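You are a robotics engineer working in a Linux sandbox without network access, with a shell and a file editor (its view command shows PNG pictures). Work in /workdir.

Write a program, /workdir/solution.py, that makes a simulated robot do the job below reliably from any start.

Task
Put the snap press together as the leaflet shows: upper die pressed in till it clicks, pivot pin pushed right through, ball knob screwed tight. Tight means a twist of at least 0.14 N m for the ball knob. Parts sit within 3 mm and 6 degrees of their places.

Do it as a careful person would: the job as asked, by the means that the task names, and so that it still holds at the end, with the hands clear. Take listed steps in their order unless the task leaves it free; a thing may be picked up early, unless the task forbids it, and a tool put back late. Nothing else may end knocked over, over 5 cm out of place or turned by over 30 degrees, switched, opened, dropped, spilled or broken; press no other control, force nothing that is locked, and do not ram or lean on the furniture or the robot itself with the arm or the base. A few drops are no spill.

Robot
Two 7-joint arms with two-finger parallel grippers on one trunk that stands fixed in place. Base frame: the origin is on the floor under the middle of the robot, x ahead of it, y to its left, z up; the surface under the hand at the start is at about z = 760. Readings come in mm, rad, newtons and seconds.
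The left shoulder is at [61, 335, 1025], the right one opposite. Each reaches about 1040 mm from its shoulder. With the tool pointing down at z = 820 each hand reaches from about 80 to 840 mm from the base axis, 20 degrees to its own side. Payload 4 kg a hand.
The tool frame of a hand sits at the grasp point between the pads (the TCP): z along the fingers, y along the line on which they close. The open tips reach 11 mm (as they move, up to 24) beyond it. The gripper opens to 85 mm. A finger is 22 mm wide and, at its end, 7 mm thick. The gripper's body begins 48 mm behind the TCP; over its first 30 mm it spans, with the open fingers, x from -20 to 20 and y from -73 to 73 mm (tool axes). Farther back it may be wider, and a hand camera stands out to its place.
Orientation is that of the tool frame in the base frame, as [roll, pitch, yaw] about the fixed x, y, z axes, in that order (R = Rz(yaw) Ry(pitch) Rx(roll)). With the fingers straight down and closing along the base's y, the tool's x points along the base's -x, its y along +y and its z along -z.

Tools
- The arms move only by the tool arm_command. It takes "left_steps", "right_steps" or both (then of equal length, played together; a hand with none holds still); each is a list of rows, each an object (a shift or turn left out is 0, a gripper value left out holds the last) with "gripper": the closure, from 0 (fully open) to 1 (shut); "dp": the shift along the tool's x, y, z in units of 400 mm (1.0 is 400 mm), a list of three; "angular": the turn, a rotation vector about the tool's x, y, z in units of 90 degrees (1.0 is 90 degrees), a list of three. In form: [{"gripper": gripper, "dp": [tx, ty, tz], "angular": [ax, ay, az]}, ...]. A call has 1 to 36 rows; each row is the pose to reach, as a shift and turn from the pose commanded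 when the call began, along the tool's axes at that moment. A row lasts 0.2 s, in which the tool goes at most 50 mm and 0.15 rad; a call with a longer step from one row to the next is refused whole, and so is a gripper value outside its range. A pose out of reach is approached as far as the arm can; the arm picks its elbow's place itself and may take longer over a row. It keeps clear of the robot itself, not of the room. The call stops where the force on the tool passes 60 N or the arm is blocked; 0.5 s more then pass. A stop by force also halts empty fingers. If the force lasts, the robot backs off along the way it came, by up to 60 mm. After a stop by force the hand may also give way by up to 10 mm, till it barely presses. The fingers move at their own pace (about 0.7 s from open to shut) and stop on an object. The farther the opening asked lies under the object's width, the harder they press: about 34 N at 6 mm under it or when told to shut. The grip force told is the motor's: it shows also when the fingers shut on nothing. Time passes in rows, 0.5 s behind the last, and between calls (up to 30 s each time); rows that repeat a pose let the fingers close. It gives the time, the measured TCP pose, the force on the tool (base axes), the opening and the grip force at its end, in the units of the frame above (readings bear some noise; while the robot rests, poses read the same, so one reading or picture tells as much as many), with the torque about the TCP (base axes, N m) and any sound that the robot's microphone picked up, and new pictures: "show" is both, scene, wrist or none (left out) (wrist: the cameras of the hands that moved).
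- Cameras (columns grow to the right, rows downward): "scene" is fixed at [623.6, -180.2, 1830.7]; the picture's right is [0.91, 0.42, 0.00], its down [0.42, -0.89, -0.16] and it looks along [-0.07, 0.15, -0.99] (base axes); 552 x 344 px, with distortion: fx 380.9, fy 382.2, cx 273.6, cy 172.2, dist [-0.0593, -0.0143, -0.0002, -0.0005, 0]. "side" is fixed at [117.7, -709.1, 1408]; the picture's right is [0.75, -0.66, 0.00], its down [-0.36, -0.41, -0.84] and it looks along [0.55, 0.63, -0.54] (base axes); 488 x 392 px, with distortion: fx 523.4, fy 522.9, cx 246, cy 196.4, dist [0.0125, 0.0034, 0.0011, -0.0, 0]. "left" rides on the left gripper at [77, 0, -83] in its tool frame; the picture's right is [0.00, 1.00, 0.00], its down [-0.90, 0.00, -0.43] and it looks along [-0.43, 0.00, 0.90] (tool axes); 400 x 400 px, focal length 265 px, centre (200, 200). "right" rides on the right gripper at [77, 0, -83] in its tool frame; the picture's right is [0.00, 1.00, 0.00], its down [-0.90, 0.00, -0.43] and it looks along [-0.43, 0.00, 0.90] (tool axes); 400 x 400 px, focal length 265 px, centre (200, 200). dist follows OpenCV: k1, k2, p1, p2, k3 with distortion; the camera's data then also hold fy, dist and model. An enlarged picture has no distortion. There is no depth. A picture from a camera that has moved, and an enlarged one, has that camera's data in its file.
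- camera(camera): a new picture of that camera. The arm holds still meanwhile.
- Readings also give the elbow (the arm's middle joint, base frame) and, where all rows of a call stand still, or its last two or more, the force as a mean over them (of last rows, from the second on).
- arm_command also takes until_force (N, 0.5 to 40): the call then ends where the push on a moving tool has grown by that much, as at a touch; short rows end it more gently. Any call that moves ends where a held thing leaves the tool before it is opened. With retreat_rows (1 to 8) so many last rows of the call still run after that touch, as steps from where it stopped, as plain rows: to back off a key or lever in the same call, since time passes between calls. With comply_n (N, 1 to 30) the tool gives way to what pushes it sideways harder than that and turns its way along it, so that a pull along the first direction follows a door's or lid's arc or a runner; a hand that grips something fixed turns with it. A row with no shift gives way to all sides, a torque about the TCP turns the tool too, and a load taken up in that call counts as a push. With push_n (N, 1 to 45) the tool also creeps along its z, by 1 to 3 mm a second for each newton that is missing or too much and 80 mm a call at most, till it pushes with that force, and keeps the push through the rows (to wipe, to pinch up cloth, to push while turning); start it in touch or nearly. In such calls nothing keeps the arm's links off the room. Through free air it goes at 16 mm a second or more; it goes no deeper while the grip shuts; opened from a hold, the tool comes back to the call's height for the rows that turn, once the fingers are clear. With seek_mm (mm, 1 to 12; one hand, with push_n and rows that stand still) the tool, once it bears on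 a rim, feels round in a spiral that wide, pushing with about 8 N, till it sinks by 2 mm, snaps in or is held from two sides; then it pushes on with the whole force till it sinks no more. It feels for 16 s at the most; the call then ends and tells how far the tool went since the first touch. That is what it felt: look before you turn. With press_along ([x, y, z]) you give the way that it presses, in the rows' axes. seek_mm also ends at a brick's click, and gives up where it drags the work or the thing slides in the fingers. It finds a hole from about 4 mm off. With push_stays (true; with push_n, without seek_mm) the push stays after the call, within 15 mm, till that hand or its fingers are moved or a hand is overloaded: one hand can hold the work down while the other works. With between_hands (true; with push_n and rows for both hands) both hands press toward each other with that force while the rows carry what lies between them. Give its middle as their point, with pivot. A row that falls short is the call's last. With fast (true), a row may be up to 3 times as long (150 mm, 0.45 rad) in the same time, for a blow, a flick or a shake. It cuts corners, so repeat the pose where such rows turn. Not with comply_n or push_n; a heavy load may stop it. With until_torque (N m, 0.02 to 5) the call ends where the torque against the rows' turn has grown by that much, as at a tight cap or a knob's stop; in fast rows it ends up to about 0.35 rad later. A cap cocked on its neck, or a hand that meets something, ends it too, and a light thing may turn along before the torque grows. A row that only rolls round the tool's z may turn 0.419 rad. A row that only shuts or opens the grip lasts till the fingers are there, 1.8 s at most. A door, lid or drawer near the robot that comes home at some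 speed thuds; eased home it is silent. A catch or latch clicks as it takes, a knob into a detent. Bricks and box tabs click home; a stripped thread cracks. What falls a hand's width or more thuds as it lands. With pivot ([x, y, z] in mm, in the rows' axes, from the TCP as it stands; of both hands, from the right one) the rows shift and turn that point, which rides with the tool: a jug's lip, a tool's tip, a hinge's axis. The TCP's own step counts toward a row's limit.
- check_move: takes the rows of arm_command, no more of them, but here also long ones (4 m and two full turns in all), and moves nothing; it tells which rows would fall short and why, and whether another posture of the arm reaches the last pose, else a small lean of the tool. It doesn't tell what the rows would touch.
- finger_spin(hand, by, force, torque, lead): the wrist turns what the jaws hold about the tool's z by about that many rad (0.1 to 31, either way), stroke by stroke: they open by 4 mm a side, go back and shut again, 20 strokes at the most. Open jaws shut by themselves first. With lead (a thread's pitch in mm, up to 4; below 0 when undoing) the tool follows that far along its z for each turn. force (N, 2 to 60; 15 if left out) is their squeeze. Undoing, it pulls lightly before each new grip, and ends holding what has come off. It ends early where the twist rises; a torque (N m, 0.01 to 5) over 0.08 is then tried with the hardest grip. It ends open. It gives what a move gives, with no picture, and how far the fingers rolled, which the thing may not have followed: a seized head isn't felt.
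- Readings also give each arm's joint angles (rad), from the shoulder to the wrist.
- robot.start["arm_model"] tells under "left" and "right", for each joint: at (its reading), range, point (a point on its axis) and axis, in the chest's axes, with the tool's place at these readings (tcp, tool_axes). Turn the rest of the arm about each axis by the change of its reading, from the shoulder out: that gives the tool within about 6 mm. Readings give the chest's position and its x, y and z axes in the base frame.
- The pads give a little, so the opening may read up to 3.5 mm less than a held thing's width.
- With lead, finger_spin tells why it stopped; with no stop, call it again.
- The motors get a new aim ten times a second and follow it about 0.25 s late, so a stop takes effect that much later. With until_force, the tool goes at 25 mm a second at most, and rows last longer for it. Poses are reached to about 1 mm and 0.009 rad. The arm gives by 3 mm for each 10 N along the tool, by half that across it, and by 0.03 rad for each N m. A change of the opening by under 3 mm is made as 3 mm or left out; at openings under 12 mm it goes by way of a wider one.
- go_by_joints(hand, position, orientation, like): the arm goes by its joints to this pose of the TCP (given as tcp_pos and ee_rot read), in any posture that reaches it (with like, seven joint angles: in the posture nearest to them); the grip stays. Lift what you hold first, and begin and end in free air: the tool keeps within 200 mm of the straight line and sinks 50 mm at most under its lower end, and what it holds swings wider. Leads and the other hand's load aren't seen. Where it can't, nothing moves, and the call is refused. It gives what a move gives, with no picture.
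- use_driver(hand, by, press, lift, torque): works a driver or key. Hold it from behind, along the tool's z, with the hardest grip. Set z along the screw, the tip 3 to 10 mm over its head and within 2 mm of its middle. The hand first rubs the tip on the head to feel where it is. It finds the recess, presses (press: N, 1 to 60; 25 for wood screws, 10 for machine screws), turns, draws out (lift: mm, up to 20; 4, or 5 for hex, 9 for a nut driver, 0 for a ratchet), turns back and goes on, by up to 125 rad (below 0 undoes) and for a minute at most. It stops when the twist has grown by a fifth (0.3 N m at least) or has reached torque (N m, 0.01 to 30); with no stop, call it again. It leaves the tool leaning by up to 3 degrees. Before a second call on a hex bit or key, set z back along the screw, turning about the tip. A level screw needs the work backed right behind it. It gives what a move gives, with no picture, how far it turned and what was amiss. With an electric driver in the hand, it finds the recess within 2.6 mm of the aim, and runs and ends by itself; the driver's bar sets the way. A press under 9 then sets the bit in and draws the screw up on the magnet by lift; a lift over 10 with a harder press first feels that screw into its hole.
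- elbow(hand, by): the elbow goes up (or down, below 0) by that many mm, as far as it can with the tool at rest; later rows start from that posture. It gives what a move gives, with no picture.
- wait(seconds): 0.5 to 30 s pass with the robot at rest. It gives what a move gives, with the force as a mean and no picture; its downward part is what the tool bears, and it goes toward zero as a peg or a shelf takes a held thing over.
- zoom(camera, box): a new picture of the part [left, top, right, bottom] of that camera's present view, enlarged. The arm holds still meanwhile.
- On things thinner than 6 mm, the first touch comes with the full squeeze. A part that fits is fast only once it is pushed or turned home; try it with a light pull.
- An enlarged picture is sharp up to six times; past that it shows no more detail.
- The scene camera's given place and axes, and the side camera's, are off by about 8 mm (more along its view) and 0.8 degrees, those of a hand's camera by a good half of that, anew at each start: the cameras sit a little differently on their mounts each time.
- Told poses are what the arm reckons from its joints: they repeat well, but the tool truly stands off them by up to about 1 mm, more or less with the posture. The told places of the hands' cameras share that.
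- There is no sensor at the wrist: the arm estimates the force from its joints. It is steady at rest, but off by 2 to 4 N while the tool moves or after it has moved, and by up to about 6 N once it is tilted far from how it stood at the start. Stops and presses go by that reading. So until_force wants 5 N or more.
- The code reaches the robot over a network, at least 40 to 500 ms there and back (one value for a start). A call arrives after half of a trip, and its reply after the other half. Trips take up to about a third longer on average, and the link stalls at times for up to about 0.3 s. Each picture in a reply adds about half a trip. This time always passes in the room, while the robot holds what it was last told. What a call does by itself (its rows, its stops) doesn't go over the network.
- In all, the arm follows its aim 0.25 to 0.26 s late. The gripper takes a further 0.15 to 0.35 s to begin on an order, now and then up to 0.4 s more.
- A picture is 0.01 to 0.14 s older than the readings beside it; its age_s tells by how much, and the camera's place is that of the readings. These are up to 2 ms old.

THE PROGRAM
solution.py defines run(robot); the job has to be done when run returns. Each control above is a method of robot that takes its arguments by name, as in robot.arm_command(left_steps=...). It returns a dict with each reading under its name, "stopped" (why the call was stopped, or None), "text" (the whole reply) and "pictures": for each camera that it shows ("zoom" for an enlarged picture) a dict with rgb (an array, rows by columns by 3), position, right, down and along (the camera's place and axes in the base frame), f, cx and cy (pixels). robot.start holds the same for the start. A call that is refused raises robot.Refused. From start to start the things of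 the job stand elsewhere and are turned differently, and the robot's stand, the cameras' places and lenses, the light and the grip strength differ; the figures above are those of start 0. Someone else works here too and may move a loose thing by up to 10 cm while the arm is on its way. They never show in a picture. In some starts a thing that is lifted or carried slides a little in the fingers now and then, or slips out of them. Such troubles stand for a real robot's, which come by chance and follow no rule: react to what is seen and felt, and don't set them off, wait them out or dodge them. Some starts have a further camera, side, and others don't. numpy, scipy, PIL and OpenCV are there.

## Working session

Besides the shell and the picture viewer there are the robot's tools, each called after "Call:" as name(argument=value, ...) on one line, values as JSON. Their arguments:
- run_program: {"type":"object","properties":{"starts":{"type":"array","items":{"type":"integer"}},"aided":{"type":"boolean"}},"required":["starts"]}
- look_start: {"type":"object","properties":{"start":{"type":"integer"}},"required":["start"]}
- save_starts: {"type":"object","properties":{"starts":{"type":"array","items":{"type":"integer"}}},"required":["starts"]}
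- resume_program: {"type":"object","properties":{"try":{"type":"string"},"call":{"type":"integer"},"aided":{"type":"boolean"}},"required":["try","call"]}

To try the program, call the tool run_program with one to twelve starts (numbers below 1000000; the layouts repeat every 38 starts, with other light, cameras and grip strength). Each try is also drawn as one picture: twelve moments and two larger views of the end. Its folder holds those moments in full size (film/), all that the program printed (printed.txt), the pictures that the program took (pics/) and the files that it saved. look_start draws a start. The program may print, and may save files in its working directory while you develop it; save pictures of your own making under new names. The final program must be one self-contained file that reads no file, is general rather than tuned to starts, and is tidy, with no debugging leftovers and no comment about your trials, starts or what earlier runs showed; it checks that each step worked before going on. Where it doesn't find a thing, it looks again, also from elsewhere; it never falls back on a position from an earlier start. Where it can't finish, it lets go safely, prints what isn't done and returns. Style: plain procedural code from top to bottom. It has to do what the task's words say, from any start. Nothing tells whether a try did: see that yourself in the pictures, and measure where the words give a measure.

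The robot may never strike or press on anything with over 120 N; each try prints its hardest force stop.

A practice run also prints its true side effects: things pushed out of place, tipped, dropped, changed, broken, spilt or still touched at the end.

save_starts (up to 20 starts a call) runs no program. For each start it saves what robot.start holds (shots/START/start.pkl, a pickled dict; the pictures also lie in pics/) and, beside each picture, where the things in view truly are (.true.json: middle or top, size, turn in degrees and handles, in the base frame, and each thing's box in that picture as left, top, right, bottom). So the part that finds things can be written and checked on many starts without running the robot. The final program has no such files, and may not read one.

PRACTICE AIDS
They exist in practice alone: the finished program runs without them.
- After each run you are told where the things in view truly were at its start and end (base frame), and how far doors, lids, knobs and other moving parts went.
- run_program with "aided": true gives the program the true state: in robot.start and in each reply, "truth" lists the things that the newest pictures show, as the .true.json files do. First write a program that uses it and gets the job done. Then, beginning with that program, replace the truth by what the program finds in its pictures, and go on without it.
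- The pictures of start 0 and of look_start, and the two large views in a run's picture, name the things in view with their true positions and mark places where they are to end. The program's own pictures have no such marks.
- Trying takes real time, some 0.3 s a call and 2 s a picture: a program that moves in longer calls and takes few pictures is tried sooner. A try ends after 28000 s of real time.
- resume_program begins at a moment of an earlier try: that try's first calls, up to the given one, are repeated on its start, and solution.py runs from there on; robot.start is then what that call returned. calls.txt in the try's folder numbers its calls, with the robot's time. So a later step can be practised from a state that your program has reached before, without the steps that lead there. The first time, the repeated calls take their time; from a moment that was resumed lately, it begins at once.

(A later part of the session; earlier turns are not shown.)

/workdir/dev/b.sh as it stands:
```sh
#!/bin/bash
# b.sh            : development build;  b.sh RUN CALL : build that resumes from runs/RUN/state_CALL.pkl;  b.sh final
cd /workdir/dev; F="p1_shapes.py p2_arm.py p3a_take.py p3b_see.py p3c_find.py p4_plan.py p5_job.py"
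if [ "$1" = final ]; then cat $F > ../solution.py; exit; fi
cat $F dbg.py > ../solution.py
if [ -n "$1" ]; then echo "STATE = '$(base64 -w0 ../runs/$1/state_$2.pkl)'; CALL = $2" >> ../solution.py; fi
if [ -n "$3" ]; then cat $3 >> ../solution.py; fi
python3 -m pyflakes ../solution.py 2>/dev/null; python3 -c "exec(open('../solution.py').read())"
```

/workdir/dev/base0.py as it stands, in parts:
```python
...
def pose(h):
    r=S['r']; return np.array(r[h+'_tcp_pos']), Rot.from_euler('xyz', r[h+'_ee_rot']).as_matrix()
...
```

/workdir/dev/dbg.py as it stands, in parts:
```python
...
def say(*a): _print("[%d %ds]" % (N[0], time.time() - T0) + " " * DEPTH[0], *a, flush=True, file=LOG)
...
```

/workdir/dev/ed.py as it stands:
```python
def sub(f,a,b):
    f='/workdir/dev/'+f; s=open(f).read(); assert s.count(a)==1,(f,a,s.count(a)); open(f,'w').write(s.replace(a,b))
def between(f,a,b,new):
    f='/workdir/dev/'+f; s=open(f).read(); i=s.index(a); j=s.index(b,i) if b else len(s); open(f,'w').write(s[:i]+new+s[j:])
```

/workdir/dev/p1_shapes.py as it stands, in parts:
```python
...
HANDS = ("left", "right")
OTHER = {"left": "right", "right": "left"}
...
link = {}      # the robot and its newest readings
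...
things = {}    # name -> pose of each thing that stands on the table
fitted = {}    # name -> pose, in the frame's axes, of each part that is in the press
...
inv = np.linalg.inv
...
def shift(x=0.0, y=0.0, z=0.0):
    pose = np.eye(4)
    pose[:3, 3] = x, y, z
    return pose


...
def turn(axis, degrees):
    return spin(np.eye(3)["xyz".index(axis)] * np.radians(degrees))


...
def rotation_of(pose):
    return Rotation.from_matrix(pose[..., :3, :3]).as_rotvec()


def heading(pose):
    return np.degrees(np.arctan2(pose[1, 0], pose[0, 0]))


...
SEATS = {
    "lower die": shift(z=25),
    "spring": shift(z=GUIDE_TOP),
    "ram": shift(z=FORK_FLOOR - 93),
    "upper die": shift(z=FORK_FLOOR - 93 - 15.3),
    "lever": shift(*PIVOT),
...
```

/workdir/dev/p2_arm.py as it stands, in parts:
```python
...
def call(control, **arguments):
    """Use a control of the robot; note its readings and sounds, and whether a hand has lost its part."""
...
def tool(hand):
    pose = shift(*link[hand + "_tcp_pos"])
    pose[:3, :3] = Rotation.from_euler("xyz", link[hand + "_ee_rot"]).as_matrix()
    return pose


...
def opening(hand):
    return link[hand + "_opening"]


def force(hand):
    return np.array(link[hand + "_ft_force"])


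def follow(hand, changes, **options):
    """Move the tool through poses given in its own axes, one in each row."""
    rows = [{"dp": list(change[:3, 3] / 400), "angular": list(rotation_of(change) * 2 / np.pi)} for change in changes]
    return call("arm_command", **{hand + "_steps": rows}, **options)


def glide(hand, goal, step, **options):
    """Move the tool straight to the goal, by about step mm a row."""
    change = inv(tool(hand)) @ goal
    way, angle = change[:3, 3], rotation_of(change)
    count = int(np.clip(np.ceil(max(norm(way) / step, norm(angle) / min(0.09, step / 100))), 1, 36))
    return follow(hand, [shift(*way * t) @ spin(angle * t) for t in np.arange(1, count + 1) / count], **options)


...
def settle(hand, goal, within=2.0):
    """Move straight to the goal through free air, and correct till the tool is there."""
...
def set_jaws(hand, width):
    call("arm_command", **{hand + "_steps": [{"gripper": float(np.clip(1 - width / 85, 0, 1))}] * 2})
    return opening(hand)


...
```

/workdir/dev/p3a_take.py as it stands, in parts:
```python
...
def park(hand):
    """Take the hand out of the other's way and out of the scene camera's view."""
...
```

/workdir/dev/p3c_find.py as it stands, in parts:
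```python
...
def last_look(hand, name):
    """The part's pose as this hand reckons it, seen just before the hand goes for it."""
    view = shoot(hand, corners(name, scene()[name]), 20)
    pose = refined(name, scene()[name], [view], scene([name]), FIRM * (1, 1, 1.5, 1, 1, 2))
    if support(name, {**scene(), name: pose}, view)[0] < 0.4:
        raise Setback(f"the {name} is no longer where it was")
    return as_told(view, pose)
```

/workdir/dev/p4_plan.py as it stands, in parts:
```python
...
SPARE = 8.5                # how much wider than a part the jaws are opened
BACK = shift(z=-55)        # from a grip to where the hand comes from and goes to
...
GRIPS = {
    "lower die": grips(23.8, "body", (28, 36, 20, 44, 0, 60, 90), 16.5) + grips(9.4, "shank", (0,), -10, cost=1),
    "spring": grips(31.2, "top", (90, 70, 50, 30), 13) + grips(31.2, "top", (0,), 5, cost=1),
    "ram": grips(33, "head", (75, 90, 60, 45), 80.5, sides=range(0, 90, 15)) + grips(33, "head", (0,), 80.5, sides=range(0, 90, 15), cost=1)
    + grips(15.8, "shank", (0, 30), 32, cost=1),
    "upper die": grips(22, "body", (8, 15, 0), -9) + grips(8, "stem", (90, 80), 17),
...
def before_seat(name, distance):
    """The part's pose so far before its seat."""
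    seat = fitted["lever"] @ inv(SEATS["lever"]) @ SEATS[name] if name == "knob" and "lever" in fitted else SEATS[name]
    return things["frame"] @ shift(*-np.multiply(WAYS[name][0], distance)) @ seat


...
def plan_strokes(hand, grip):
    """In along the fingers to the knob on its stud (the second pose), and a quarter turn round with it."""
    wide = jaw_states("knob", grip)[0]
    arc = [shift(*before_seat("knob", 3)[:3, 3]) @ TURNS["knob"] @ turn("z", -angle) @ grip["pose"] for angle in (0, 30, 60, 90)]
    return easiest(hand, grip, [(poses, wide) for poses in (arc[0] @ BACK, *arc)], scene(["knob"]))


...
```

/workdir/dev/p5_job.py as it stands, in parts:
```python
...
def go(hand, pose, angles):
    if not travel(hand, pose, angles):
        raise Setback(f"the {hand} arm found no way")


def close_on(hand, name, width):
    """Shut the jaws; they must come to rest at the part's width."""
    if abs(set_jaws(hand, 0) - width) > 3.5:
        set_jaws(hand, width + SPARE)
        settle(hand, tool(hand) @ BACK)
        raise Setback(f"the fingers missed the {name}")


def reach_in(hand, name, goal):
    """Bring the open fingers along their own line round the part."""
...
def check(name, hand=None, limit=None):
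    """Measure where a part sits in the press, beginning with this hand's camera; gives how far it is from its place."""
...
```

```bash
cd /workdir; for s in 38 39 40 41 42 43 44 47 48 49; do echo "== $s: $(tail -1 runs/026_start$s/printed.txt | cut -c1-100)  calls $(wc -l < runs/026_start$s/calls.txt)"; done; grep -A75 "===== finish" runs/026_start47/printed.txt | cut -c1-170
```

```text
== 38: Not done: upper die, lever, pin, knob, tightening the knob.  calls 1070
== 39: Not done: upper die, lever, pin, knob, tightening the knob.  calls 1024
== 40: Not done: spring, ram, upper die, lever, pin, knob, tightening the knob.  calls 445
== 41: The press is put together.  calls 1482
== 42: Not done: upper die, lever, pin, knob, tightening the knob.  calls 703
== 43: The press is put together.  calls 1449
== 44: The press is put together.  calls 1101
== 47: The press is put together.  calls 1647
== 48: Not done: tightening the knob.  calls 1179
== 49: The press is put together.  calls 996
[643 1190s] ===== finish
[648 1197s]  v25_m_pin moved [ 0.35 -0.08  0.3 ] [ 0.9 -0.5  0. ] sup [1.   0.98] [0.91 0.91] frame moved [0.1 0.2] lever d[-0.03 -0.4   0.16] tilt[ 0.1 -1.1] yaw -0.5 [0
[648 1197s]  check pin 1.71 d[-0.11 -1.01  1.1 ] tilt[-0.3 -1.4] yaw -0.1 truth [600.0, 36.0, 968.0] y175.0 t91
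[653 1210s]  ease l went 2.4 short 4.09 F [ 2.79 -5.21 -0.  ]
[661 1222s]  v26_m_pin moved [-0.04 -0.74  0.43] [ 0.4 -0.2  0. ] sup [1.   0.97] [0.86 0.9 ] frame moved [0.  0.1] lever d[-0.03 -0.4   0.16] tilt[ 0.1 -1.1] yaw -0.5 [0
[661 1222s]  check pin 0.81 d[-0.05 -0.72  0.13] tilt[-0.  -0.4] yaw 0.0 truth [600.0, 35.0, 968.0] y176.0 t91
[665 1227s]  last_look left knob [0.24 1.19 0.07]
[679 1241s]  STOPPED arm_command stopped in row 3 (left hand): the torque grew by the amount asked; the commanded pose is now the measured one
[679 1241s]  stroke 13 T [ 0.1  -0.04  0.18] F0 [-0.73  1.75  2.1 ] F [1.02 2.48 2.7 ] 35.6 1.3s stopped in row 3 (left hand): the torque grew by the amount 
[688 1256s]  STOPPED arm_command stopped in row 11 (left hand): the torque grew by the amount asked; the commanded pose is now the measured one
[688 1256s]  stroke 76 T [ 0.11 -0.59  0.12] F0 [-1.15  1.92  2.4 ] F [ 0.29  1.43 -0.3 ] 35.1 4.2s stopped in row 11 (left hand): the torque grew by the amount
[697 1268s]  STOPPED arm_command stopped in row 5 (left hand): the torque grew by the amount asked; the commanded pose is now the measured one
[697 1268s]  stroke 26 T [ 0.07 -0.11  0.13] F0 [-0.94  0.53  2.2 ] F [0.1  2.62 1.7 ] 35.1 1.6s stopped in row 5 (left hand): the torque grew by the amount 
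[705 1282s]  v27_m_knob moved [-0.45 -0.18  6.61] [-0.2 -0.4 -0.1] sup [1. 1.] [0.94 0.  ] frame moved [-0.5 -0.7] lever d[ 0.15  0.9  -0.21] tilt[-0.1  0.1] yaw 0.0 [0.9
[705 1282s]  check knob 7.19 d[-0.04 -0.28  7.19] tilt[-0.3  0.2] yaw -0.1 truth [784.0, 17.0, 1004.0] y-167.0 t0
[712 1293s]  v28_m_pin moved [ 0.3  -0.25  1.6 ] [ 0.5 -0.9  0. ] sup [1. 1.] [0.9  0.83] frame moved [-0.   0.4] lever d[ 0.15  0.9  -0.21] tilt[-0.1  0.1] yaw 0.0 [0.83
[712 1293s]  check pin 2.42 d[ 0.2  -0.93  2.15] tilt[-0.9 -0.9] yaw 0.1 truth [600.0, 37.0, 968.0] y175.0 t91
[720 1304s]  ease l went 3.1 short 3.75 F [ 3.08 -4.98  0.5 ]
[730 1320s]  v29_m_pin moved [-0.17 -0.73  0.02] [ 0.4  0.1 -0. ] sup [0.98 0.97] [0.82 0.89] frame moved [-0.   0.4] lever d[ 0.15  0.9  -0.21] tilt[-0.1  0.1] yaw 0.0 [
[730 1320s]  check pin 0.97 d[-0.07 -0.86  0.2 ] tilt[ 0.1 -0.4] yaw -0.0 truth [600.0, 35.0, 968.0] y176.0 t91
[734 1324s]  last_look left knob [0.13 0.56 0.62]
[749 1349s]  STOPPED arm_command stopped in row 7 (left hand): the torque grew by the amount asked; the commanded pose is now the measured one
[749 1349s]  stroke 49 T [ 0.14 -0.25  0.11] F0 [-1.05  0.63  2.7 ] F [0.19 1.52 1.8 ] 35.6 3.4s stopped in row 7 (left hand): the torque grew by the amount 
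[758 1366s]  stroke 90 T [-0.27 -0.47 -0.22] F0 [-0.62  2.86  2.3 ] F [0.92 1.07 1.5 ] 35.6 3.3s 
[767 1379s]  STOPPED arm_command stopped in row 4 (left hand): the torque grew by the amount asked; the commanded pose is now the measured one
[767 1379s]  stroke 22 T [-0.18 -0.18 -0.09] F0 [-0.71  1.45  2.3 ] F [0.6  0.05 1.3 ] 35.6 1.5s stopped in row 4 (left hand): the torque grew by the amount 
[776 1393s]  STOPPED arm_command stopped in row 5 (left hand): the torque grew by the amount asked; the commanded pose is now the measured one
[776 1393s]  stroke 29 T [ 0.35 -0.17 -0.09] F0 [-1.41  0.1   2.5 ] F [-1.88  1.06  2.  ] 35.6 2.1s stopped in row 5 (left hand): the torque grew by the amount 
[784 1406s]  v30_m_knob moved [ 0.05 -0.14  5.81] [-0.4 -0.1 -0.1] sup [1. 1.] [0.92 0.  ] frame moved [-0.3 -0.6] lever d[ 0.48  1.19 -0.17] tilt[-0.2 -0. ] yaw 0.1 [0.9
[784 1406s]  check knob 6.47 d[-0.06 -0.2   6.47] tilt[0.  0.5] yaw -0.3 truth [784.0, 17.0, 1004.0] y2.0 t0
[791 1416s]  v31_m_pin moved [1.36 0.07 0.09] [ 1.  -0.2 -0. ] sup [0.98 0.98] [0.93 0.95] frame moved [0.6 0.4] lever d[ 0.48  1.19 -0.17] tilt[-0.2 -0. ] yaw 0.1 [0.52 
[791 1416s]  check pin 1.66 d[ 0.69 -0.76  1.1 ] tilt[-0.2 -1.4] yaw -0.1 truth [600.0, 36.0, 968.0] y175.0 t91
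[798 1428s]  ease l went 2.3 short 3.74 F [ 3.99 -5.23 -0.4 ]
[809 1440s]  v32_m_pin moved [ 0.4  -0.71  1.77] [ 0.5 -0.3  0. ] sup [0.96 0.97] [0.86 0.88] frame moved [-0.2 -0.8] lever d[ 0.48  1.19 -0.17] tilt[-0.2 -0. ] yaw 0.1 [
[809 1440s]  check pin 1.05 d[ 0.7  -0.68  0.13] tilt[ 0.1 -0.4] yaw 0.0 truth [599.0, 35.0, 968.0] y176.0 t91
[814 1445s]  last_look left knob [ 0.23 -0.07  0.68]
[823 1463s]  STOPPED arm_command stopped in row 11 (left hand): the torque grew by the amount asked; the commanded pose is now the measured one
[823 1463s]  stroke 71 T [-0.04 -0.79  0.05] F0 [-1.    1.23  2.6 ] F [ 1.77  1.74 -0.6 ] 35.6 4.0s stopped in row 11 (left hand): the torque grew by the amount
[832 1476s]  STOPPED arm_command stopped in row 3 (left hand): the torque grew by the amount asked; the commanded pose is now the measured one
[832 1476s]  stroke 18 T [ 0.22 -0.31 -0.01] F0 [-1.05 -0.68  3.5 ] F [-0.37 -0.33  1.8 ] 35.6 1.5s stopped in row 3 (left hand): the torque grew by the amount 
[840 1488s]  v33_m_knob moved [-0.26  1.27  5.6 ] [-0.7 -0.3 -0.2] sup [1.   0.97] [1. 0.] frame moved [-0.4  0.7] lever d[ 0.09 -0.29 -0.24] tilt[-0.2  0.1] yaw -0.3 [0.
[840 1488s]  check knob 6.37 d[ 0.06 -0.3   6.36] tilt[-0.1  0.5] yaw 0.1 truth [784.0, 16.0, 1003.0] y-88.0 t0
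[847 1499s]  v34_m_pin moved [ 0.2  -0.19 -0.34] [ 0.7 -0.   0. ] sup [1. 1.] [0.89 0.81] frame moved [0.2 0.1] lever d[ 0.09 -0.29 -0.24] tilt[-0.2  0.1] yaw -0.3 [0.84 
[847 1499s]  check pin 1.22 d[ 0.58 -0.85  0.24] tilt[-0.2 -1. ] yaw 0.1 truth [600.0, 35.0, 968.0] y176.0 t91
tightening: the knob isn't tight
[847 1499s] ===== recover
[858 1513s]  v35_m_knob moved [-0.72 -0.08  0.7 ] [-0.5  0.3 -0.2] sup [0.98 0.99] [0. 0.] frame moved [-0.  0.] lever d[ 1.92 -1.04 -0.18] tilt[-0.  -0.6] yaw -0.6 [0.88
[858 1513s]  check knob 7.07 d[-2.53 -0.2   6.57] tilt[0.  1.8] yaw 0.2 truth [784.0, 16.0, 1003.0] y-88.0 t0
[858 1513s] ===== finish
[865 1524s]  v36_m_pin moved [ 0.19 -0.08  1.02] [ 0.5 -0.2  0. ] sup [0.97 1.  ] [0.9  0.81] frame moved [ 0.2 -0.8] lever d[ 1.92 -1.04 -0.18] tilt[-0.  -0.6] yaw -0.6 
[865 1524s]  check pin 1.39 d[ 0.58 -0.94  0.26] tilt[-0.2 -1.5] yaw 0.1 truth [600.0, 35.0, 968.0] y176.0 t91
[870 1530s]  last_look left knob [-0.49 -1.24  0.26]
[886 1549s]  STOPPED arm_command stopped in row 3 (left hand): the torque grew by the amount asked; the commanded pose is now the measured one
[886 1549s]  stroke 7 T [-0.14  0.04  0.03] F0 [-2.   -1.45  4.4 ] F [-1.39  1.21  4.2 ] 35.6 1.2s stopped in row 3 (left hand): the torque grew by the amount 
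[895 1561s]  STOPPED arm_command stopped in row 5 (left hand): the torque grew by the amount asked; the commanded pose is now the measured one
[895 1561s]  stroke 29 T [-0.09  0.08 -0.25] F0 [-1.26  2.11  1.1 ] F [-0.75  0.65  2.2 ] 35.6 2.4s stopped in row 5 (left hand): the torque grew by the amount 
[905 1574s]  v37_m_knob moved [-0.1   2.14  6.75] [-0.9  0.2  0.2] sup [1.   0.99] [0.96 0.  ] frame moved [-0.5 -0.7] lever d[ 0.5   1.62 -0.01] tilt[ 0.1 -0.6] yaw -0.4
[905 1574s]  check knob 6.55 d[-0.09  0.04  6.48] tilt[0.1 1.5] yaw 0.6 truth [784.0, 15.0, 1003.0] y-124.0 t0
[909 1580s]  v38_m_pin moved [ 0.87  0.16 -0.39] [ 0.5 -0.1  0. ] sup [1.   0.98] [0.74 0.93] frame moved [0.8 0.7] lever d[ 0.5   1.62 -0.01] tilt[ 0.1 -0.6] yaw -0.4 [0
[909 1580s]  check pin 1.69 d[ 0.7  -0.84  0.94] tilt[-0.4 -2.1] yaw 0.1 truth [600.0, 36.0, 968.0] y176.0 t91
[918 1595s]  ease l went 1.5 short 4.22 F [ 2.43 -5.84  0.01]
[927 1608s]  v39_m_pin moved [ 0.57 -0.76  0.53] [ 0.4 -0.1  0. ] sup [1. 1.] [0.85 0.9 ] frame moved [0.1 0. ] lever d[ 0.5   1.62 -0.01] tilt[ 0.1 -0.6] yaw -0.4 [0.48 
[927 1608s]  check pin 0.99 d[ 0.54 -0.73  0.12] tilt[ 0.1 -0.4] yaw 0.0 truth [599.0, 35.0, 968.0] y176.0 t91
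[931 1612s]  last_look left knob [0.64 1.06 0.02]
[942 1634s]  STOPPED arm_command stopped in row 12 (left hand): the torque grew by the amount asked; the commanded pose is now the measured one
[942 1634s]  stroke 89 T [-0.12 -0.63  0.09] F0 [-3.54  1.74  3.6 ] F [1.99 0.25 1.3 ] 35.6 4.0s stopped in row 12 (left hand): the torque grew by the amount
[951 1649s]  STOPPED arm_command stopped in row 7 (left hand): the torque grew by the amount asked; the commanded pose is now the measured one
[951 1649s]  stroke 43 T [-0.04 -0.16 -0.01] F0 [1.22 1.1  1.7 ] F [-0.2   1.29  1.4 ] 35.1 3.3s stopped in row 7 (left hand): the torque grew by the amount 
[960 1663s]  STOPPED arm_command stopped in row 7 (left hand): the torque grew by the amount asked; the commanded pose is now the measured one
[960 1663s]  stroke 45 T [ 0.39 -0.26  0.05] F0 [-1.01  1.43  3.2 ] F [-0.53  1.67  1.8 ] 35.6 2.6s stopped in row 7 (left hand): the torque grew by the amount 
[969 1675s]  STOPPED arm_command stopped in row 5 (left hand): the torque grew by the amount asked; the commanded pose is now the measured one
[969 1675s]  stroke 24 T [ 0.09 -0.35 -0.18] F0 [-1.16  0.72  5.  ] F [0.05 0.71 1.  ] 35.1 1.6s stopped in row 5 (left hand): the torque grew by the amount 
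[978 1687s]  v40_m_knob moved [-0.2  -0.54  4.76] [-0.3 -0.2 -0.2] sup [1. 1.] [1. 0.] frame moved [-0.5  0.5] lever d[ 0.66  0.36 -0.18] tilt[-0.1 -0. ] yaw 0.4 [0.99 0.
[978 1687s]  check knob 5.28 d[-0.35 -0.17  5.27] tilt[-0.1  0.4] yaw -0.6 truth [784.0, 17.0, 1002.0] y33.0 t0
[985 1697s]  v41_m_pin moved [-0.05 -0.23  2.26] [ 0.7 -0.9 -0. ] sup [1.   0.98] [0.9  0.81] frame moved [ 0.2 -0.4] lever d[ 0.66  0.36 -0.18] tilt[-0.1 -0. ] yaw 0.4 [
[985 1697s]  check pin 2.35 d[ 0.22 -0.92  2.05] tilt[-1. -1.] yaw -0.0 truth [600.0, 37.0, 968.0] y175.0 t91
[994 1710s]  ease l went 3.6 short 3.81 F [ 3.1  -5.29  0.11]
[1004 1723s]  v42_m_pin moved [ 0.45 -0.7   0.29] [ 0.4  0.  -0. ] sup [1. 1.] [0.78 0.88] frame moved [-0. -0.] lever d[ 0.66  0.36 -0.18] tilt[-0.1 -0. ] yaw 0.4 [0.92 
[1004 1723s]  check pin 0.99 d[ 0.48 -0.75  0.16] tilt[ 0.1 -0.4] yaw -0.0 truth [600.0, 35.0, 968.0] y176.0 t91
[1008 1728s]  last_look left knob [ 0.03 -0.85  0.69]
[1021 1749s]  STOPPED arm_command stopped in row 6 (left hand): the torque grew by the amount asked; the commanded pose is now the measured one
[1021 1749s]  stroke 39 T [ 0.19 -0.36  0.23] F0 [-0.82  0.25  5.2 ] F [-0.06  2.11  2.2 ] 35.6 2.1s stopped in row 6 (left hand): the torque grew by the amount 
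[1030 1767s]  STOPPED arm_command stopped in row 12 (left hand): the torque grew by the amount asked; the commanded pose is now the measured one
[1030 1767s]  stroke 83 T [ 0.03 -0.38  0.18] F0 [-0.66  0.75  0.2 ] F [1.23 1.   0.3 ] 35.6 3.8s stopped in row 12 (left hand): the torque grew by the amount
[1036 1780s]  STOPPED arm_command stopped in row 7 (left hand): the torque grew by the amount asked; the commanded pose is now the measured one
[1036 1780s]  stroke 39 T [ 0.2  -0.14 -0.03] F0 [-0.54  0.46  1.9 ] F [0.03 2.31 1.3 ] 35.6 2.3s stopped in row 7 (left hand): the torque grew by the amount 
[1045 1793s]  STOPPED arm_command stopped in row 7 (left hand): the torque grew by the amount asked; the commanded pose is now the measured one
[1045 1793s]  stroke 41 T [-0.19 -0.39 -0.32] F0 [-2.31  1.34  3.  ] F [0.25 0.63 2.7 ] 35.6 2.1s stopped in row 7 (left hand): the torque grew by the amount 
[1052 1803s]  STOPPED arm_command stopped in row 4 (left hand): the torque grew by the amount asked; the commanded pose is now the measured one
[1052 1803s]  stroke 25 T [ 0.04 -0.02 -0.15] F0 [-1.07  0.83  2.2 ] F [-1.17  0.82  3.5 ] 35.1 1.7s stopped in row 4 (left hand): the torque grew by the amount 
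[1060 1817s]  v43_m_knob moved [0.13 0.4  4.13] [-0.9 -0.2 -0.1] sup [1. 1.] [0.96 0.  ] frame moved [-0.2  0.3] lever d[ 0.18  0.18 -0.19] tilt[-0.1 -0. ] yaw -0.0 [1.  
[1060 1817s]  check knob 4.72 d[ 0.15 -0.27  4.71] tilt[-0.1  0.9] yaw -0.1 truth [784.0, 16.0, 1002.0] y163.0 t0
[1067 1826s]  v44_m_pin moved [ 0.36 -0.3   1.65] [ 0.7 -0.   0. ] sup [0.97 1.  ] [0.9 0.8] frame moved [ 0.2 -0.6] lever d[ 0.18  0.18 -0.19] tilt[-0.1 -0. ] yaw -0.0 [
[1067 1826s]  check pin 1.94 d[ 0.65 -1.09  1.26] tilt[-0.  -1.1] yaw -0.0 truth [600.0, 36.0, 968.0] y176.0 t91
[1073 1837s]  ease l went 2.5 short 3.64 F [ 1.24 -4.52 -0.69]
[1085 1850s]  v45_m_pin moved [ 0.57 -0.57  1.22] [ 0.5 -0.3  0. ] sup [1. 1.] [0.88 0.87] frame moved [ 0.1 -0.7] lever d[ 0.18  0.18 -0.19] tilt[-0.1 -0. ] yaw -0.0 [0.
[1085 1850s]  check pin 0.83 d[ 0.53 -0.55 -0.02] tilt[-0.1 -0.5] yaw 0.1 truth [600.0, 35.0, 968.0] y176.0 t91
tightening: the knob isn't tight
[1085 1850s] ===== recover
[1100 1871s]  v46_m_knob moved [-1.41  0.63  0.63] [-0.4  0.4  0.1] sup [0.98 0.99] [0. 0.] frame moved [0. 0.] lever d[ 3.69 -0.42 -0.12] tilt[-0.1 -0.7] yaw -0.5 [0.91 
[1100 1871s]  check knob 6.96 d[-4.79 -0.23  5.04] tilt[0.2 2. ] yaw 0.4 truth [784.0, 16.0, 1002.0] y163.0 t0
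[1100 1871s] ===== finish
[1107 1880s]  v47_m_pin moved [-0.53 -0.39  0.41] [ 0.4 -0.3  0. ] sup [1. 1.] [0.91 0.81] frame moved [-0.2 -0.3] lever d[ 3.69 -0.42 -0.12] tilt[-0.1 -0.7] yaw -0.5 [0.
[1107 1880s]  check pin 1.20 d[ 0.26 -1.    0.1 ] tilt[-0.3 -0.8] yaw 0.0 truth [600.0, 35.0, 968.0] y176.0 t91
[1112 1887s]  last_look left knob [-1.1  -0.22  0.22]
[1124 1903s]  STOPPED arm_command stopped in row 9 (left hand): the torque grew by the amount asked; the commanded pose is now the measured one
[1124 1903s]  stroke 60 T [ 0.17 -0.82 -0.1 ] F0 [0.04 2.22 2.79] F [2.04 0.86 1.9 ] 35.6 3.1s stopped in row 9 (left hand): the torque grew by the amount 
[1133 1916s]  STOPPED arm_command stopped in row 5 (left hand): the torque grew by the amount asked; the commanded pose is now the measured one
[1133 1916s]  stroke 24 T [0.   0.06 0.15] F0 [-2.89 -0.3   2.9 ] F [-2.25  2.05  2.89] 35.6 1.5s stopped in row 5 (left hand): the torque grew by the amount 
[1141 1928s]  v48_m_knob moved [-0.02  1.85  4.05] [-0.9 -0.1 -0.1] sup [1.   0.99] [0.96 0.  ] frame moved [-0.2  0. ] lever d[-0.12 -0.02 -0.45] tilt[-0.7 -0.1] yaw -0.
[1141 1928s]  check knob 6.72 d[0.5  0.05 6.64] tilt[0.6 0.9] yaw 0.5 truth [784.0, 15.0, 1001.0] y78.0 t0
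[1148 1938s]  v49_m_pin moved [ 0.08 -0.    0.78] [ 0.6 -0.5  0. ] sup [0.97 1.  ] [0.89 0.8 ] frame moved [-0.  -0.3] lever d[-0.12 -0.02 -0.45] tilt[-0.7 -0.1] yaw -0.6
[1148 1938s]  check pin 1.46 d[ 0.38 -1.    0.64] tilt[-0.8 -1.4] yaw 0.0 truth [600.0, 36.0, 968.0] y175.0 t91
[1154 1945s]  last_look left knob [-0.03 -1.02  0.59]
[1168 1959s]  STOPPED arm_command stopped in row 4 (left hand): the torque grew by the amount asked; the commanded pose is now the measured one
[1168 1959s]  stroke 15 T [ 0.23  0.01 -0.02] F0 [-0.32  0.28  3.1 ] F [0.99 1.48 2.2 ] 35.1 1.4s stopped in row 4 (left hand): the torque grew by the amount 
[1177 1970s]  STOPPED arm_command stopped in row 3 (left hand): the torque grew by the amount asked; the commanded pose is now the measured one
[1177 1970s]  stroke 19 T [ 0.13 -0.05 -0.03] F0 [-0.95  0.64  2.8 ] F [-1.5  1.3  1.7] 35.1 1.6s stopped in row 3 (left hand): the torque grew by the amount 
[1189 1985s]  v50_m_knob moved [-1.34  1.49  4.76] [-0.4 -0.   0.2] sup [1.   0.97] [1. 0.] frame moved [-0.4  0.8] lever d[ 1.3  -0.22  0.  ] tilt[ 0.1 -0.4] yaw -0.2 [0
[1189 1985s]  check knob 5.13 d[-2.21  0.29  4.54] tilt[-0.1  0.7] yaw 0.4 truth [785.0, 16.0, 1001.0] y43.0 t0
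[1193 1991s]  v51_m_pin moved [0.26 0.11 0.76] [0.3 0.1 0. ] sup [1.   0.98] [0.71 0.93] frame moved [ 1.  -0.3] lever d[ 1.3  -0.22  0.  ] tilt[ 0.1 -0.4] yaw -0.2 [0.88
[1193 1991s]  check pin 2.03 d[-0.42 -0.91  1.48] tilt[-0.8 -1.7] yaw 0.1 truth [601.0, 37.0, 968.0] y176.0 t91
[1202 2007s]  ease l went 2.8 short 4.32 F [ 3.9  -5.43  1.81]
[1210 2020s]  v52_m_pin moved [-0.6  -0.8   0.67] [ 0.4 -0.1  0. ] sup [1.   0.97] [0.88 0.9 ] frame moved [ 0.1 -0.1] lever d[ 1.3  -0.22  0.  ] tilt[ 0.1 -0.4] yaw -0.2
[1210 2020s]  check pin 1.02 d[-0.59 -0.75  0.2 ] tilt[ 0.1 -0.3] yaw -0.0 truth [601.0, 35.0, 968.0] y176.0 t91
[1214 2025s]  last_look left knob [0.88 0.05 0.2 ]
[1229 2041s]  STOPPED arm_command stopped in row 4 (left hand): the torque grew by the amount asked; the commanded pose is now the measured one
[1229 2041s]  stroke 17 T [ 0.03 -0.29  0.11] F0 [1.56 1.93 2.4 ] F [2.76 2.02 0.9 ] 35.1 1.4s stopped in row 4 (left hand): the torque grew by the amount 
[1238 2052s]  STOPPED arm_command stopped in row 4 (left hand): the torque grew by the amount asked; the commanded pose is now the measured one
[1238 2052s]  stroke 12 T [0.12 0.08 0.26] F0 [-0.47  0.87  2.1 ] F [-0.23  1.69  2.5 ] 35.1 1.2s stopped in row 4 (left hand): the torque grew by the amount 
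[1246 2064s]  v53_m_knob moved [-1.51  0.8   3.85] [-0.7 -0.6 -0.2] sup [1.   0.97] [0.86 0.  ] frame moved [-0.3  0.1] lever d[ 0.05 -0.08 -0.35] tilt[-0.4 -0.1] yaw -0.
[1246 2064s]  check knob 5.79 d[-1.19  0.06  5.61] tilt[-0.2  0.8] yaw 0.1 truth [785.0, 15.0, 1001.0] y11.0 t0
[1253 2074s]  v54_m_pin moved [ 0.28 -0.22  0.71] [ 1.2 -0.3  0. ] sup [1. 1.] [0.94 0.72] frame moved [ 0.2 -0.1] lever d[ 0.05 -0.08 -0.35] tilt[-0.4 -0.1] yaw -0.2 [0.
[1253 2074s]  check pin 1.80 d[-0.5  -0.98  1.1 ] tilt[-0.3 -1.6] yaw 0.0 truth [601.0, 36.0, 968.0] y175.0 t92
[1258 2085s]  ease l went 2.6 short 3.73 F [ 2.92 -5.6   1.61]
[1265 2097s]  v55_m_pin moved [-0.43 -0.9   0.03] [ 0.8 -0.   0. ] sup [1.   0.98] [0.7  0.93] frame moved [ 0.1 -0.1] lever d[ 0.05 -0.08 -0.35] tilt[-0.4 -0.1] yaw -0.2
[1265 2097s]  check pin 1.24 d[-0.5  -0.96  0.06] tilt[-0.  -0.8] yaw 0.0 truth [601.0, 35.0, 968.0] y176.0 t91
tightening: the knob isn't tight
[1265 2097s] ===== recover
[1276 2114s]  v56_m_knob moved [-0.6  -0.03  0.29] [-0.3 -0.   0. ] sup [0.99 1.  ] [0. 0.] frame moved [-0.  0.] lever d[ 2.29 -1.2  -0.12] tilt[-0.1 -1. ] yaw -0.7 [0.9
[1276 2114s]  check knob 6.54 d[-4.12 -0.28  4.69] tilt[-0.5  1.9] yaw 0.6 truth [785.0, 15.0, 1001.0] y11.0 t0
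[1276 2114s] ===== finish
[1283 2124s]  v57_m_pin moved [-0.15 -0.18  0.94] [ 0.4 -0.4  0. ] sup [0.97 1.  ] [0.88 0.8 ] frame moved [-0.2 -0.7] lever d[ 2.29 -1.2  -0.12] tilt[-0.1 -1. ] yaw -0.7
[1283 2124s]  check pin 1.51 d[-0.5  -1.14  0.1 ] tilt[-0.4 -1.2] yaw 0.1 truth [601.0, 35.0, 968.0] y176.0 t91
[1287 2135s]  ease l went 2.1 short 3.92 F [ 3.72 -5.44  2.01]
[1295 2147s]  v58_m_pin moved [-0.38 -0.74  0.28] [ 0.5 -0.2  0. ] sup [1.   0.97] [0.85 0.89] frame moved [0.3 0.1] lever d[ 2.29 -1.2  -0.12] tilt[-0.1 -1. ] yaw -0.7 [
[1295 2147s]  check pin 1.04 d[-0.59 -0.74  0.09] tilt[-0.1 -0.5] yaw -0.0 truth [601.0, 35.0, 968.0] y176.0 t91
[1299 2151s]  last_look left knob [-0.6  -0.58  0.23]
[1314 2174s]  STOPPED arm_command stopped in row 8 (left hand): the torque grew by the amount asked; the commanded pose is now the measured one
[1314 2174s]  stroke 54 T [ 0.19 -0.21  0.1 ] F0 [ 2.14 -0.43  4.8 ] F [1.18 1.6  1.3 ] 35.6 3.4s stopped in row 8 (left hand): the torque grew by the amount 
[1323 2186s]  STOPPED arm_command stopped in row 4 (left hand): the torque grew by the amount asked; the commanded pose is now the measured one
[1323 2186s]  stroke 19 T [-0.13 -0.03 -0.11] F0 [-2.03  1.66  4.3 ] F [-0.1  1.3  3.2] 35.6 1.4s stopped in row 4 (left hand): the torque grew by the amount 
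[1331 2200s]  v59_m_knob moved [-0.39  1.85  3.57] [-0.8 -0.5 -0.2] sup [1. 1.] [0.97 0.  ] frame moved [-0.4  0.2] lever d[ 0.08  0.1  -0.41] tilt[-0.6 -0. ] yaw -0.5 [1
[1331 2200s]  check knob 5.82 d[0.12 0.01 5.8 ] tilt[0.1 0.8] yaw 0.3 truth [784.0, 14.0, 1001.0] y-63.0 t0
[1338 2212s]  v60_m_pin moved [ 0.87 -0.13  1.07] [ 0.5 -0.3  0. ] sup [0.97 1.  ] [0.89 0.8 ] frame moved [ 0.  -0.3] lever d[ 0.08  0.1  -0.41] tilt[-0.6 -0. ] yaw -0.5
[1338 2212s]  check pin 1.48 d[ 0.17 -0.9   1.  ] tilt[-0.5 -0.9] yaw 0.0 truth [600.0, 36.0, 968.0] y175.0 t91
[1344 2220s]  last_look left knob [-0.1  -1.52  0.5 ]
[1357 2245s]  STOPPED arm_command stopped in row 10 (left hand): the torque grew by the amount asked; the commanded pose is now the measured one
[1357 2245s]  stroke 71 T [ 0.19 -0.19 -0.06] F0 [-1.99 -0.14  3.9 ] F [-0.35  1.98  0.9 ] 35.1 3.8s stopped in row 10 (left hand): the torque grew by the amount
[1366 2257s]  STOPPED arm_command stopped in row 5 (left hand): the torque grew by the amount asked; the commanded pose is now the measured one
[1366 2257s]  stroke 22 T [ 0.09  0.11 -0.09] F0 [-1.35  0.6   1.5 ] F [0.21 1.22 2.8 ] 35.6 1.9s stopped in row 5 (left hand): the torque grew by the amount 
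[1378 2272s]  v61_m_knob moved [-0.27  2.22  4.2 ] [-1.   0.3  0.1] sup [1.   0.97] [0.82 0.  ] frame moved [-0.4  0.4] lever d[0.29 0.59 0.04] tilt[ 0.1 -0.7] yaw -0.4 [
[1378 2272s]  check knob 4.04 d[-0.15  0.03  3.91] tilt[0.2 1.6] yaw 0.5 truth [784.0, 14.0, 1001.0] y-156.0 t0
[1383 2280s]  v62_m_pin moved [1.26 0.   0.29] [ 0.4 -0.2 -0.1] sup [1.   0.98] [0.93 0.91] frame moved [ 1.  -0.1] lever d[0.29 0.59 0.04] tilt[ 0.1 -0.7] yaw -0.4 [0.9 
[1383 2280s]  check pin 1.95 d[ 0.38 -0.84  1.59] tilt[-0.8 -1.3] yaw -0.1 truth [600.0, 37.0, 968.0] y175.0 t91
[1392 2296s]  ease l went 2.1 short 4.20 F [ 2.96 -6.2  -0.39]
[1402 2311s]  v63_m_pin moved [-0.02 -0.72  0.7 ] [ 0.4  0.1 -0. ] sup [1.   0.97] [0.74 0.9 ] frame moved [-0.5 -0.2] lever d[0.29 0.59 0.04] tilt[ 0.1 -0.7] yaw -0.4 [0
[1402 2311s]  check pin 1.07 d[ 0.59 -0.76  0.15] tilt[ 0.3 -0.4] yaw -0.0 truth [600.0, 35.0, 968.0] y176.0 t91
[1406 2316s]  last_look left knob [ 0.04 -0.25  0.28]
[1419 2330s]  STOPPED arm_command stopped in row 5 (left hand): the torque grew by the amount asked; the commanded pose is now the measured one
[1419 2330s]  stroke 24 T [-0.01 -0.49  0.15] F0 [-2.07 -0.45  5.9 ] F [-0.83  1.75  2.4 ] 35.1 1.6s stopped in row 5 (left hand): the torque grew by the amount 
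[1427 2342s]  STOPPED arm_command stopped in row 7 (left hand): the torque grew by the amount asked; the commanded pose is now the measured one
[1427 2342s]  stroke 43 T [ 0.25 -0.08  0.04] F0 [-1.34  0.5   3.1 ] F [-1.35  1.91  2.1 ] 35.6 2.4s stopped in row 7 (left hand): the torque grew by the amount 
[1436 2360s]  STOPPED arm_command stopped in row 12 (left hand): the torque grew by the amount asked; the commanded pose is now the measured one
[1436 2360s]  stroke 90 T [ 0.29 -0.48 -0.07] F0 [-1.49  1.19  2.7 ] F [0.68 0.25 1.4 ] 35.6 4.1s stopped in row 12 (left hand): the torque grew by the amount
[1445 2380s]  STOPPED arm_command stopped in row 12 (left hand): the torque grew by the amount asked; the commanded pose is now the measured one
[1445 2380s]  stroke 85 T [-0.23 -0.66  0.12] F0 [-1.62  1.58  2.1 ] F [ 0.88  1.67 -0.2 ] 35.6 4.6s stopped in row 12 (left hand): the torque grew by the amount
[1454 2395s]  STOPPED arm_command stopped in row 10 (left hand): the torque grew by the amount asked; the commanded pose is now the measured one
[1454 2395s]  stroke 62 T [-0.01 -0.57 -0.19] F0 [-1.24  0.51  2.3 ] F [-0.25  0.68  0.4 ] 35.6 3.1s stopped in row 10 (left hand): the torque grew by the amount
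[1463 2412s]  STOPPED arm_command stopped in row 12 (left hand): the torque grew by the amount asked; the commanded pose is now the measured one
[1463 2412s]  stroke 90 T [ 0.07 -0.71 -0.02] F0 [-2.04  1.76  3.6 ] F [2.04 0.86 1.9 ] 35.1 3.5s stopped in row 12 (left hand): the torque grew by the amount
[1472 2425s]  STOPPED arm_command stopped in row 5 (left hand): the torque grew by the amount asked; the commanded pose is now the measured one
[1472 2425s]  stroke 30 T [-0.22 -0.31 -0.03] F0 [-1.26  0.81  2.9 ] F [-1.12  0.22  1.  ] 35.1 2.1s stopped in row 5 (left hand): the torque grew by the amount 
[1484 2438s]  v64_m_knob moved [-0.32  0.81  2.8 ] [-0.1 -0.2 -0. ] sup [1.   0.99] [0.97 0.  ] frame moved [-0.4 -0.5] lever d[-0.02  1.23  0.11] tilt[ 0.1 -0.6] yaw 0.0
[1484 2438s]  check knob 2.53 d[0.05 0.29 2.41] tilt[-0.3  0.8] yaw -0.0 truth [784.0, 16.0, 999.0] y137.0 t0
[1492 2446s]  v65_m_pin moved [ 0.29 -0.06  0.68] [ 0.6 -0.3 -0. ] sup [0.98 0.97] [0.91 0.88] frame moved [0.8 0.5] lever d[-0.02  1.23  0.11] tilt[ 0.1 -0.6] yaw 0.0 [0
[1492 2446s]  check pin 1.64 d[ 0.36 -0.89  1.16] tilt[ 0.1 -1. ] yaw -0.1 truth [600.0, 36.0, 968.0] y175.0 t91
[1501 2457s]  ease l went 2.4 short 3.41 F [ 2.65 -6.91  1.01]
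[1512 2470s]  v66_m_pin moved [ 0.28 -0.66  1.47] [ 0.6 -0.1  0. ] sup [1.   0.92] [0.86 0.85] frame moved [-0. -1.] lever d[-0.02  1.23  0.11] tilt[ 0.1 -0.6] yaw 0.0 [0
[1512 2470s]  check pin 0.82 d[ 0.26 -0.65  0.08] tilt[ 0.  -0.6] yaw 0.0 truth [600.0, 35.0, 968.0] y176.0 t91
tightening: the knob isn't tight
[1512 2470s] ===== recover
[1527 2493s]  v67_m_knob moved [-1.87 -0.72 -0.4 ] [ 0.1  0.1 -0.1] sup [1.   0.99] [0. 0.] frame moved [0. 0.] lever d[ 2.5   0.13 -0.04] tilt[ 0.  -1.3] yaw -0.2 [0.92 
[1527 2493s]  check knob 5.11 d[-4.33  0.28  2.42] tilt[-0.1  1.3] yaw 0.1 truth [784.0, 16.0, 999.0] y137.0 t0
[1527 2493s] ===== finish
[1534 2504s]  v68_m_pin moved [-0.67 -0.25  0.35] [ 0.3 -0.2 -0. ] sup [0.95 1.  ] [0.9  0.82] frame moved [-0.4 -0.3] lever d[ 2.5   0.13 -0.04] tilt[ 0.  -1.3] yaw -0.2
[1534 2504s]  check pin 1.06 d[-0.05 -0.85  0.17] tilt[-0.1 -0.9] yaw 0.0 truth [600.0, 35.0, 968.0] y176.0 t91
[1540 2512s]  last_look left knob [-1.45  0.04  0.18]
[1555 2538s]  STOPPED arm_command stopped in row 7 (left hand): the torque grew by the amount asked; the commanded pose is now the measured one
[1555 2538s]  stroke 49 T [ 0.13 -0.39 -0.13] F0 [-4.51 -0.03  3.8 ] F [0.26 0.53 2.2 ] 35.6 3.4s stopped in row 7 (left hand): the torque grew by the amount 
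[1564 2550s]  STOPPED arm_command stopped in row 7 (left hand): the torque grew by the amount asked; the commanded pose is now the measured one
[1564 2550s]  stroke 47 T [-0.08 -0.38  0.01] F0 [-0.09  1.2   2.6 ] F [0.02 1.11 1.4 ] 35.6 2.8s stopped in row 7 (left hand): the torque grew by the amount 
[1573 2562s]  STOPPED arm_command stopped in row 5 (left hand): the torque grew by the amount asked; the commanded pose is now the measured one
[1573 2562s]  stroke 28 T [ 0.14 -0.33 -0.1 ] F0 [-1.41  0.1   3.1 ] F [-0.7  -0.04  3.9 ] 35.1 2.4s stopped in row 5 (left hand): the torque grew by the amount 
[1581 2574s]  v69_m_knob moved [0.04 0.2  1.55] [-0.5 -0.1 -0.1] sup [1.   0.99] [1. 0.] frame moved [-0.2  0.2] lever d[-0.09  0.35 -0.41] tilt[-0.5 -0.2] yaw 0.2 [0.99 
[1581 2574s]  check knob 3.80 d[0.48 0.19 3.68] tilt[0.5 0.7] yaw -0.3 truth [784.0, 16.0, 999.0] y13.0 t0
[1588 2585s]  v70_m_pin moved [0.61 0.09 0.49] [ 0.5 -0.4  0. ] sup [0.95 1.  ] [0.9  0.82] frame moved [-0.1 -0.4] lever d[-0.09  0.35 -0.41] tilt[-0.5 -0.2] yaw 0.2 [0.
[1588 2585s]  check pin 1.20 d[ 0.56 -0.76  0.36] tilt[-0.6 -1.4] yaw 0.1 truth [600.0, 35.0, 968.0] y175.0 t91
[1593 2591s]  last_look left knob [ 0.23 -1.36  0.77]
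[1600 2602s]  STOPPED arm_command stopped in row 4 (left hand): the torque grew by the amount asked; the commanded pose is now the measured one
[1600 2602s]  stroke 22 T [-0.17  0.17 -0.13] F0 [ 0.24 -0.58  2.8 ] F [-0.98 -0.27  2.3 ] 35.6 1.9s stopped in row 4 (left hand): the torque grew by the amount 
[1609 2613s]  STOPPED arm_command stopped in row 3 (left hand): the torque grew by the amount asked; the commanded pose is now the measured one
[1609 2613s]  stroke 12 T [ 0.05  0.22 -0.06] F0 [-0.81  0.14  2.  ] F [-0.14  0.5   3.1 ] 35.1 1.2s stopped in row 3 (left hand): the torque grew by the amount 
[1620 2624s]  v71_m_knob moved [-0.77  2.04  2.33] [-0.4 -0.3  0. ] sup [1. 1.] [1. 0.] frame moved [-0.4 -0.7] lever d[-0.29  1.71  0.13] tilt[ 0.1 -0.4] yaw -0.4 [0.99 
[1620 2624s]  check knob 1.93 d[-0.08 -0.05  1.85] tilt[-0.4  0.8] yaw 0.4 truth [785.0, 15.0, 999.0] y-21.0 t0
[1624 2630s]  v72_m_pin moved [-0.02 -0.06 -0.08] [ 0.3 -0.2 -0. ] sup [0.96 0.94] [0.67 0.92] frame moved [0.8 0.9] lever d[-0.29  1.71  0.13] tilt[ 0.1 -0.4] yaw -0.4 [
[1624 2630s]  check pin 2.11 d[-0.38 -0.85  1.62] tilt[-0.9 -1.8] yaw 0.1 truth [601.0, 37.0, 968.0] y175.0 t91
[1633 2646s]  ease l went 2.1 short 4.33 F [ 2.67 -6.42  2.01]
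[1643 2660s]  v73_m_pin moved [-0.95 -0.67  0.55] [ 0.4 -0.3  0. ] sup [0.98 0.97] [0.77 0.89] frame moved [-0.3 -0.1] lever d[-0.29  1.71  0.13] tilt[ 0.1 -0.4] yaw -0.4
[1643 2660s]  check pin 1.04 d[-0.53 -0.79  0.13] tilt[-0.1 -0.3] yaw -0.0 truth [601.0, 35.0, 968.0] y176.0 t91
The press is put together.
```

```bash
cd /workdir/dev; mkdir -p old29; cp p*.py dbg.py old29/
python3 - <<'E'
import sys; sys.path.insert(0,'/workdir/dev')
from ed import *
between('p2_arm.py','def follow(','def glide(','''def row(change):
    return {"dp": list(change[:3, 3] / 400), "angular": list(rotation_of(change) * 2 / np.pi)}


def jaws(width):
    return {"gripper": float(np.clip(1 - width / 85, 0, 1))}


def follow(hand, changes, **options):
    """Move the tool through poses given in its own axes, one in each row."""
    return call("arm_command", **{hand + "_steps": [row(change) for change in changes]}, **options)


''')
sub('p2_arm.py','''[{"gripper": float(np.clip(1 - width / 85, 0, 1))}] * 2''','[jaws(width)] * 2')
E
cat > x3.py <<'E'

class Done(BaseException): pass
def finish():
    cost, path, angles, hand, grip = min(((*plan_strokes(hand, grip), hand, grip) for hand in HANDS for grip in GRIPS["knob"]), key=lambda plan: plan[0])
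    say("grip", hand, grip["zone"])
    park(OTHER[hand])
    set_jaws(hand, grip["width"] + SPARE)
    go(hand, path[0], angles)
    start = shift(*last_look(hand, "knob")[:2, 3] - before_seat("knob", 3)[:2, 3]) @ path[1]
    reach_in(hand, "knob", start)
    close_on(hand, "knob", grip["width"])
    start = shift(*-things["frame"][:3, 1] * fitted["knob"][1, 3]) @ start
    settle(hand, start, 0.4)
    axis = inv(grip["pose"])
    arc = [axis @ turn("z", 90 * s) @ shift(z=0.8 * s) @ inv(axis) for s in np.linspace(0, 1, 13)]
    set_jaws(hand, grip["width"] + SPARE)
    follow(hand, [inv(a) for a in arc[1:]])
    for k in range(42):
        under = 2 if k < 30 else 3.5 if k < 34 else 6 if k < 38 else 35
        rows = [row(a) for a in arc[1:]] + [{**row(arc[-1]), **jaws(35.6 - under)}] + [row(a) for a in arc[-2::-1]]
        r = call("arm_command", **{hand + "_steps": rows})
        t0, f0, ff, op, p0 = np.array(link[hand + "_wrist_torque"]), force(hand), link[hand + "_finger_force"], opening(hand), tool(hand)
        set_jaws(hand, grip["width"] + SPARE)
        dt = t0 - link[hand + "_wrist_torque"]
        say(k, under, "ff", ff, op, "dT", dt, "tool z %.2f" % (dt @ tool(hand)[:3, 2]), "abs %.2f" % (t0 @ p0[:3, 2]), "dF", things["frame"][:3, :3].T @ (f0 - force(hand)), "off", (inv(p0) @ tool(hand))[:3, 3], "%.2f" % heading(tool(hand) @ inv(p0)), link["heard"][-30:])
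    settle(hand, tool(hand) @ BACK)
    fitted["lever"] = SEATS["lever"]; fitted["knob"] = SEATS["knob"]
    check("knob", hand); check("pin")
    raise Done
_run2 = run
def run(robot):
    try: _run2(robot)
    except Done: pass
E
ls ../runs/026_start47/state_6* ; ./b.sh 026_start47 643 x3.py
(while true; do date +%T; free -m | sed -n 2p; ps -eo rss,pcpu,args --sort=-rss | head -4 | cut -c1-100; sleep 60; done > /tmp/mon.txt 2>&1 &)
```

```text
../runs/026_start47/state_643.pkl
../runs/026_start47/state_69.pkl
```

Call:
resume_program(try="026_start47", call=643, aided=true)

```text
start 47: the program ran to its end; ended at 2314 s after 889 calls; force stops 0; side effects: none; picture: runs/030_start47/film.png
truly, at the start (base frame, mm): snap press frame middle [655.0, 28.0, 872.0], turned 176.0 degrees; lower die middle [759.0, 187.0, 786.0], turned -102.0 degrees; return spring middle [647.0, 308.0, 776.0], turned 154.0 degrees; square ram middle [769.0, 231.0, 812.0], turned -102.0 degrees; press lever middle [503.0, -161.0, 785.0], turned -93.0 degrees; pivot pin middle [735.0, -211.0, 778.0], turned -126.0 degrees; upper die middle [567.0, 195.0, 772.0], turned -139.0 degrees; ball knob middle [750.0, 143.0, 804.0], turned -102.0 degrees; lever rest middle [502.0, -178.0, 768.0], turned -93.0 degrees
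truly, at the end (base frame, mm): snap press frame middle [660.0, 54.0, 872.0], turned -163.0 degrees; lower die middle [689.0, 63.0, 801.0], turned 124.0 degrees; return spring middle [689.0, 62.0, 928.0], turned 107.0 degrees; square ram middle [689.0, 62.0, 910.0], turned -72.0 degrees; press lever middle [690.0, 66.0, 974.0], turned -161.0 degrees; pivot pin middle [606.0, 41.0, 968.0], turned -163.0 degrees; upper die middle [689.0, 62.0, 860.0], turned 102.0 degrees; ball knob middle [782.0, 98.0, 1002.0], turned -122.0 degrees; interfacing sheet middle [662.0, -663.0, 760.0], its own corners [[808.0, -889.0, 760.0], [905.0, -562.0, 760.0], [522.0, -445.0, 760.0], [425.0, -772.0, 761.0]], 100% lying open
tightening: the left arm fell short
tightening: the left arm fell short
tightening: the left arm fell short
tightening: the left arm fell short
tightening: the left arm fell short
tightening: the left arm fell short
tightening: the left arm fell short
Not done: tightening the knob.
```

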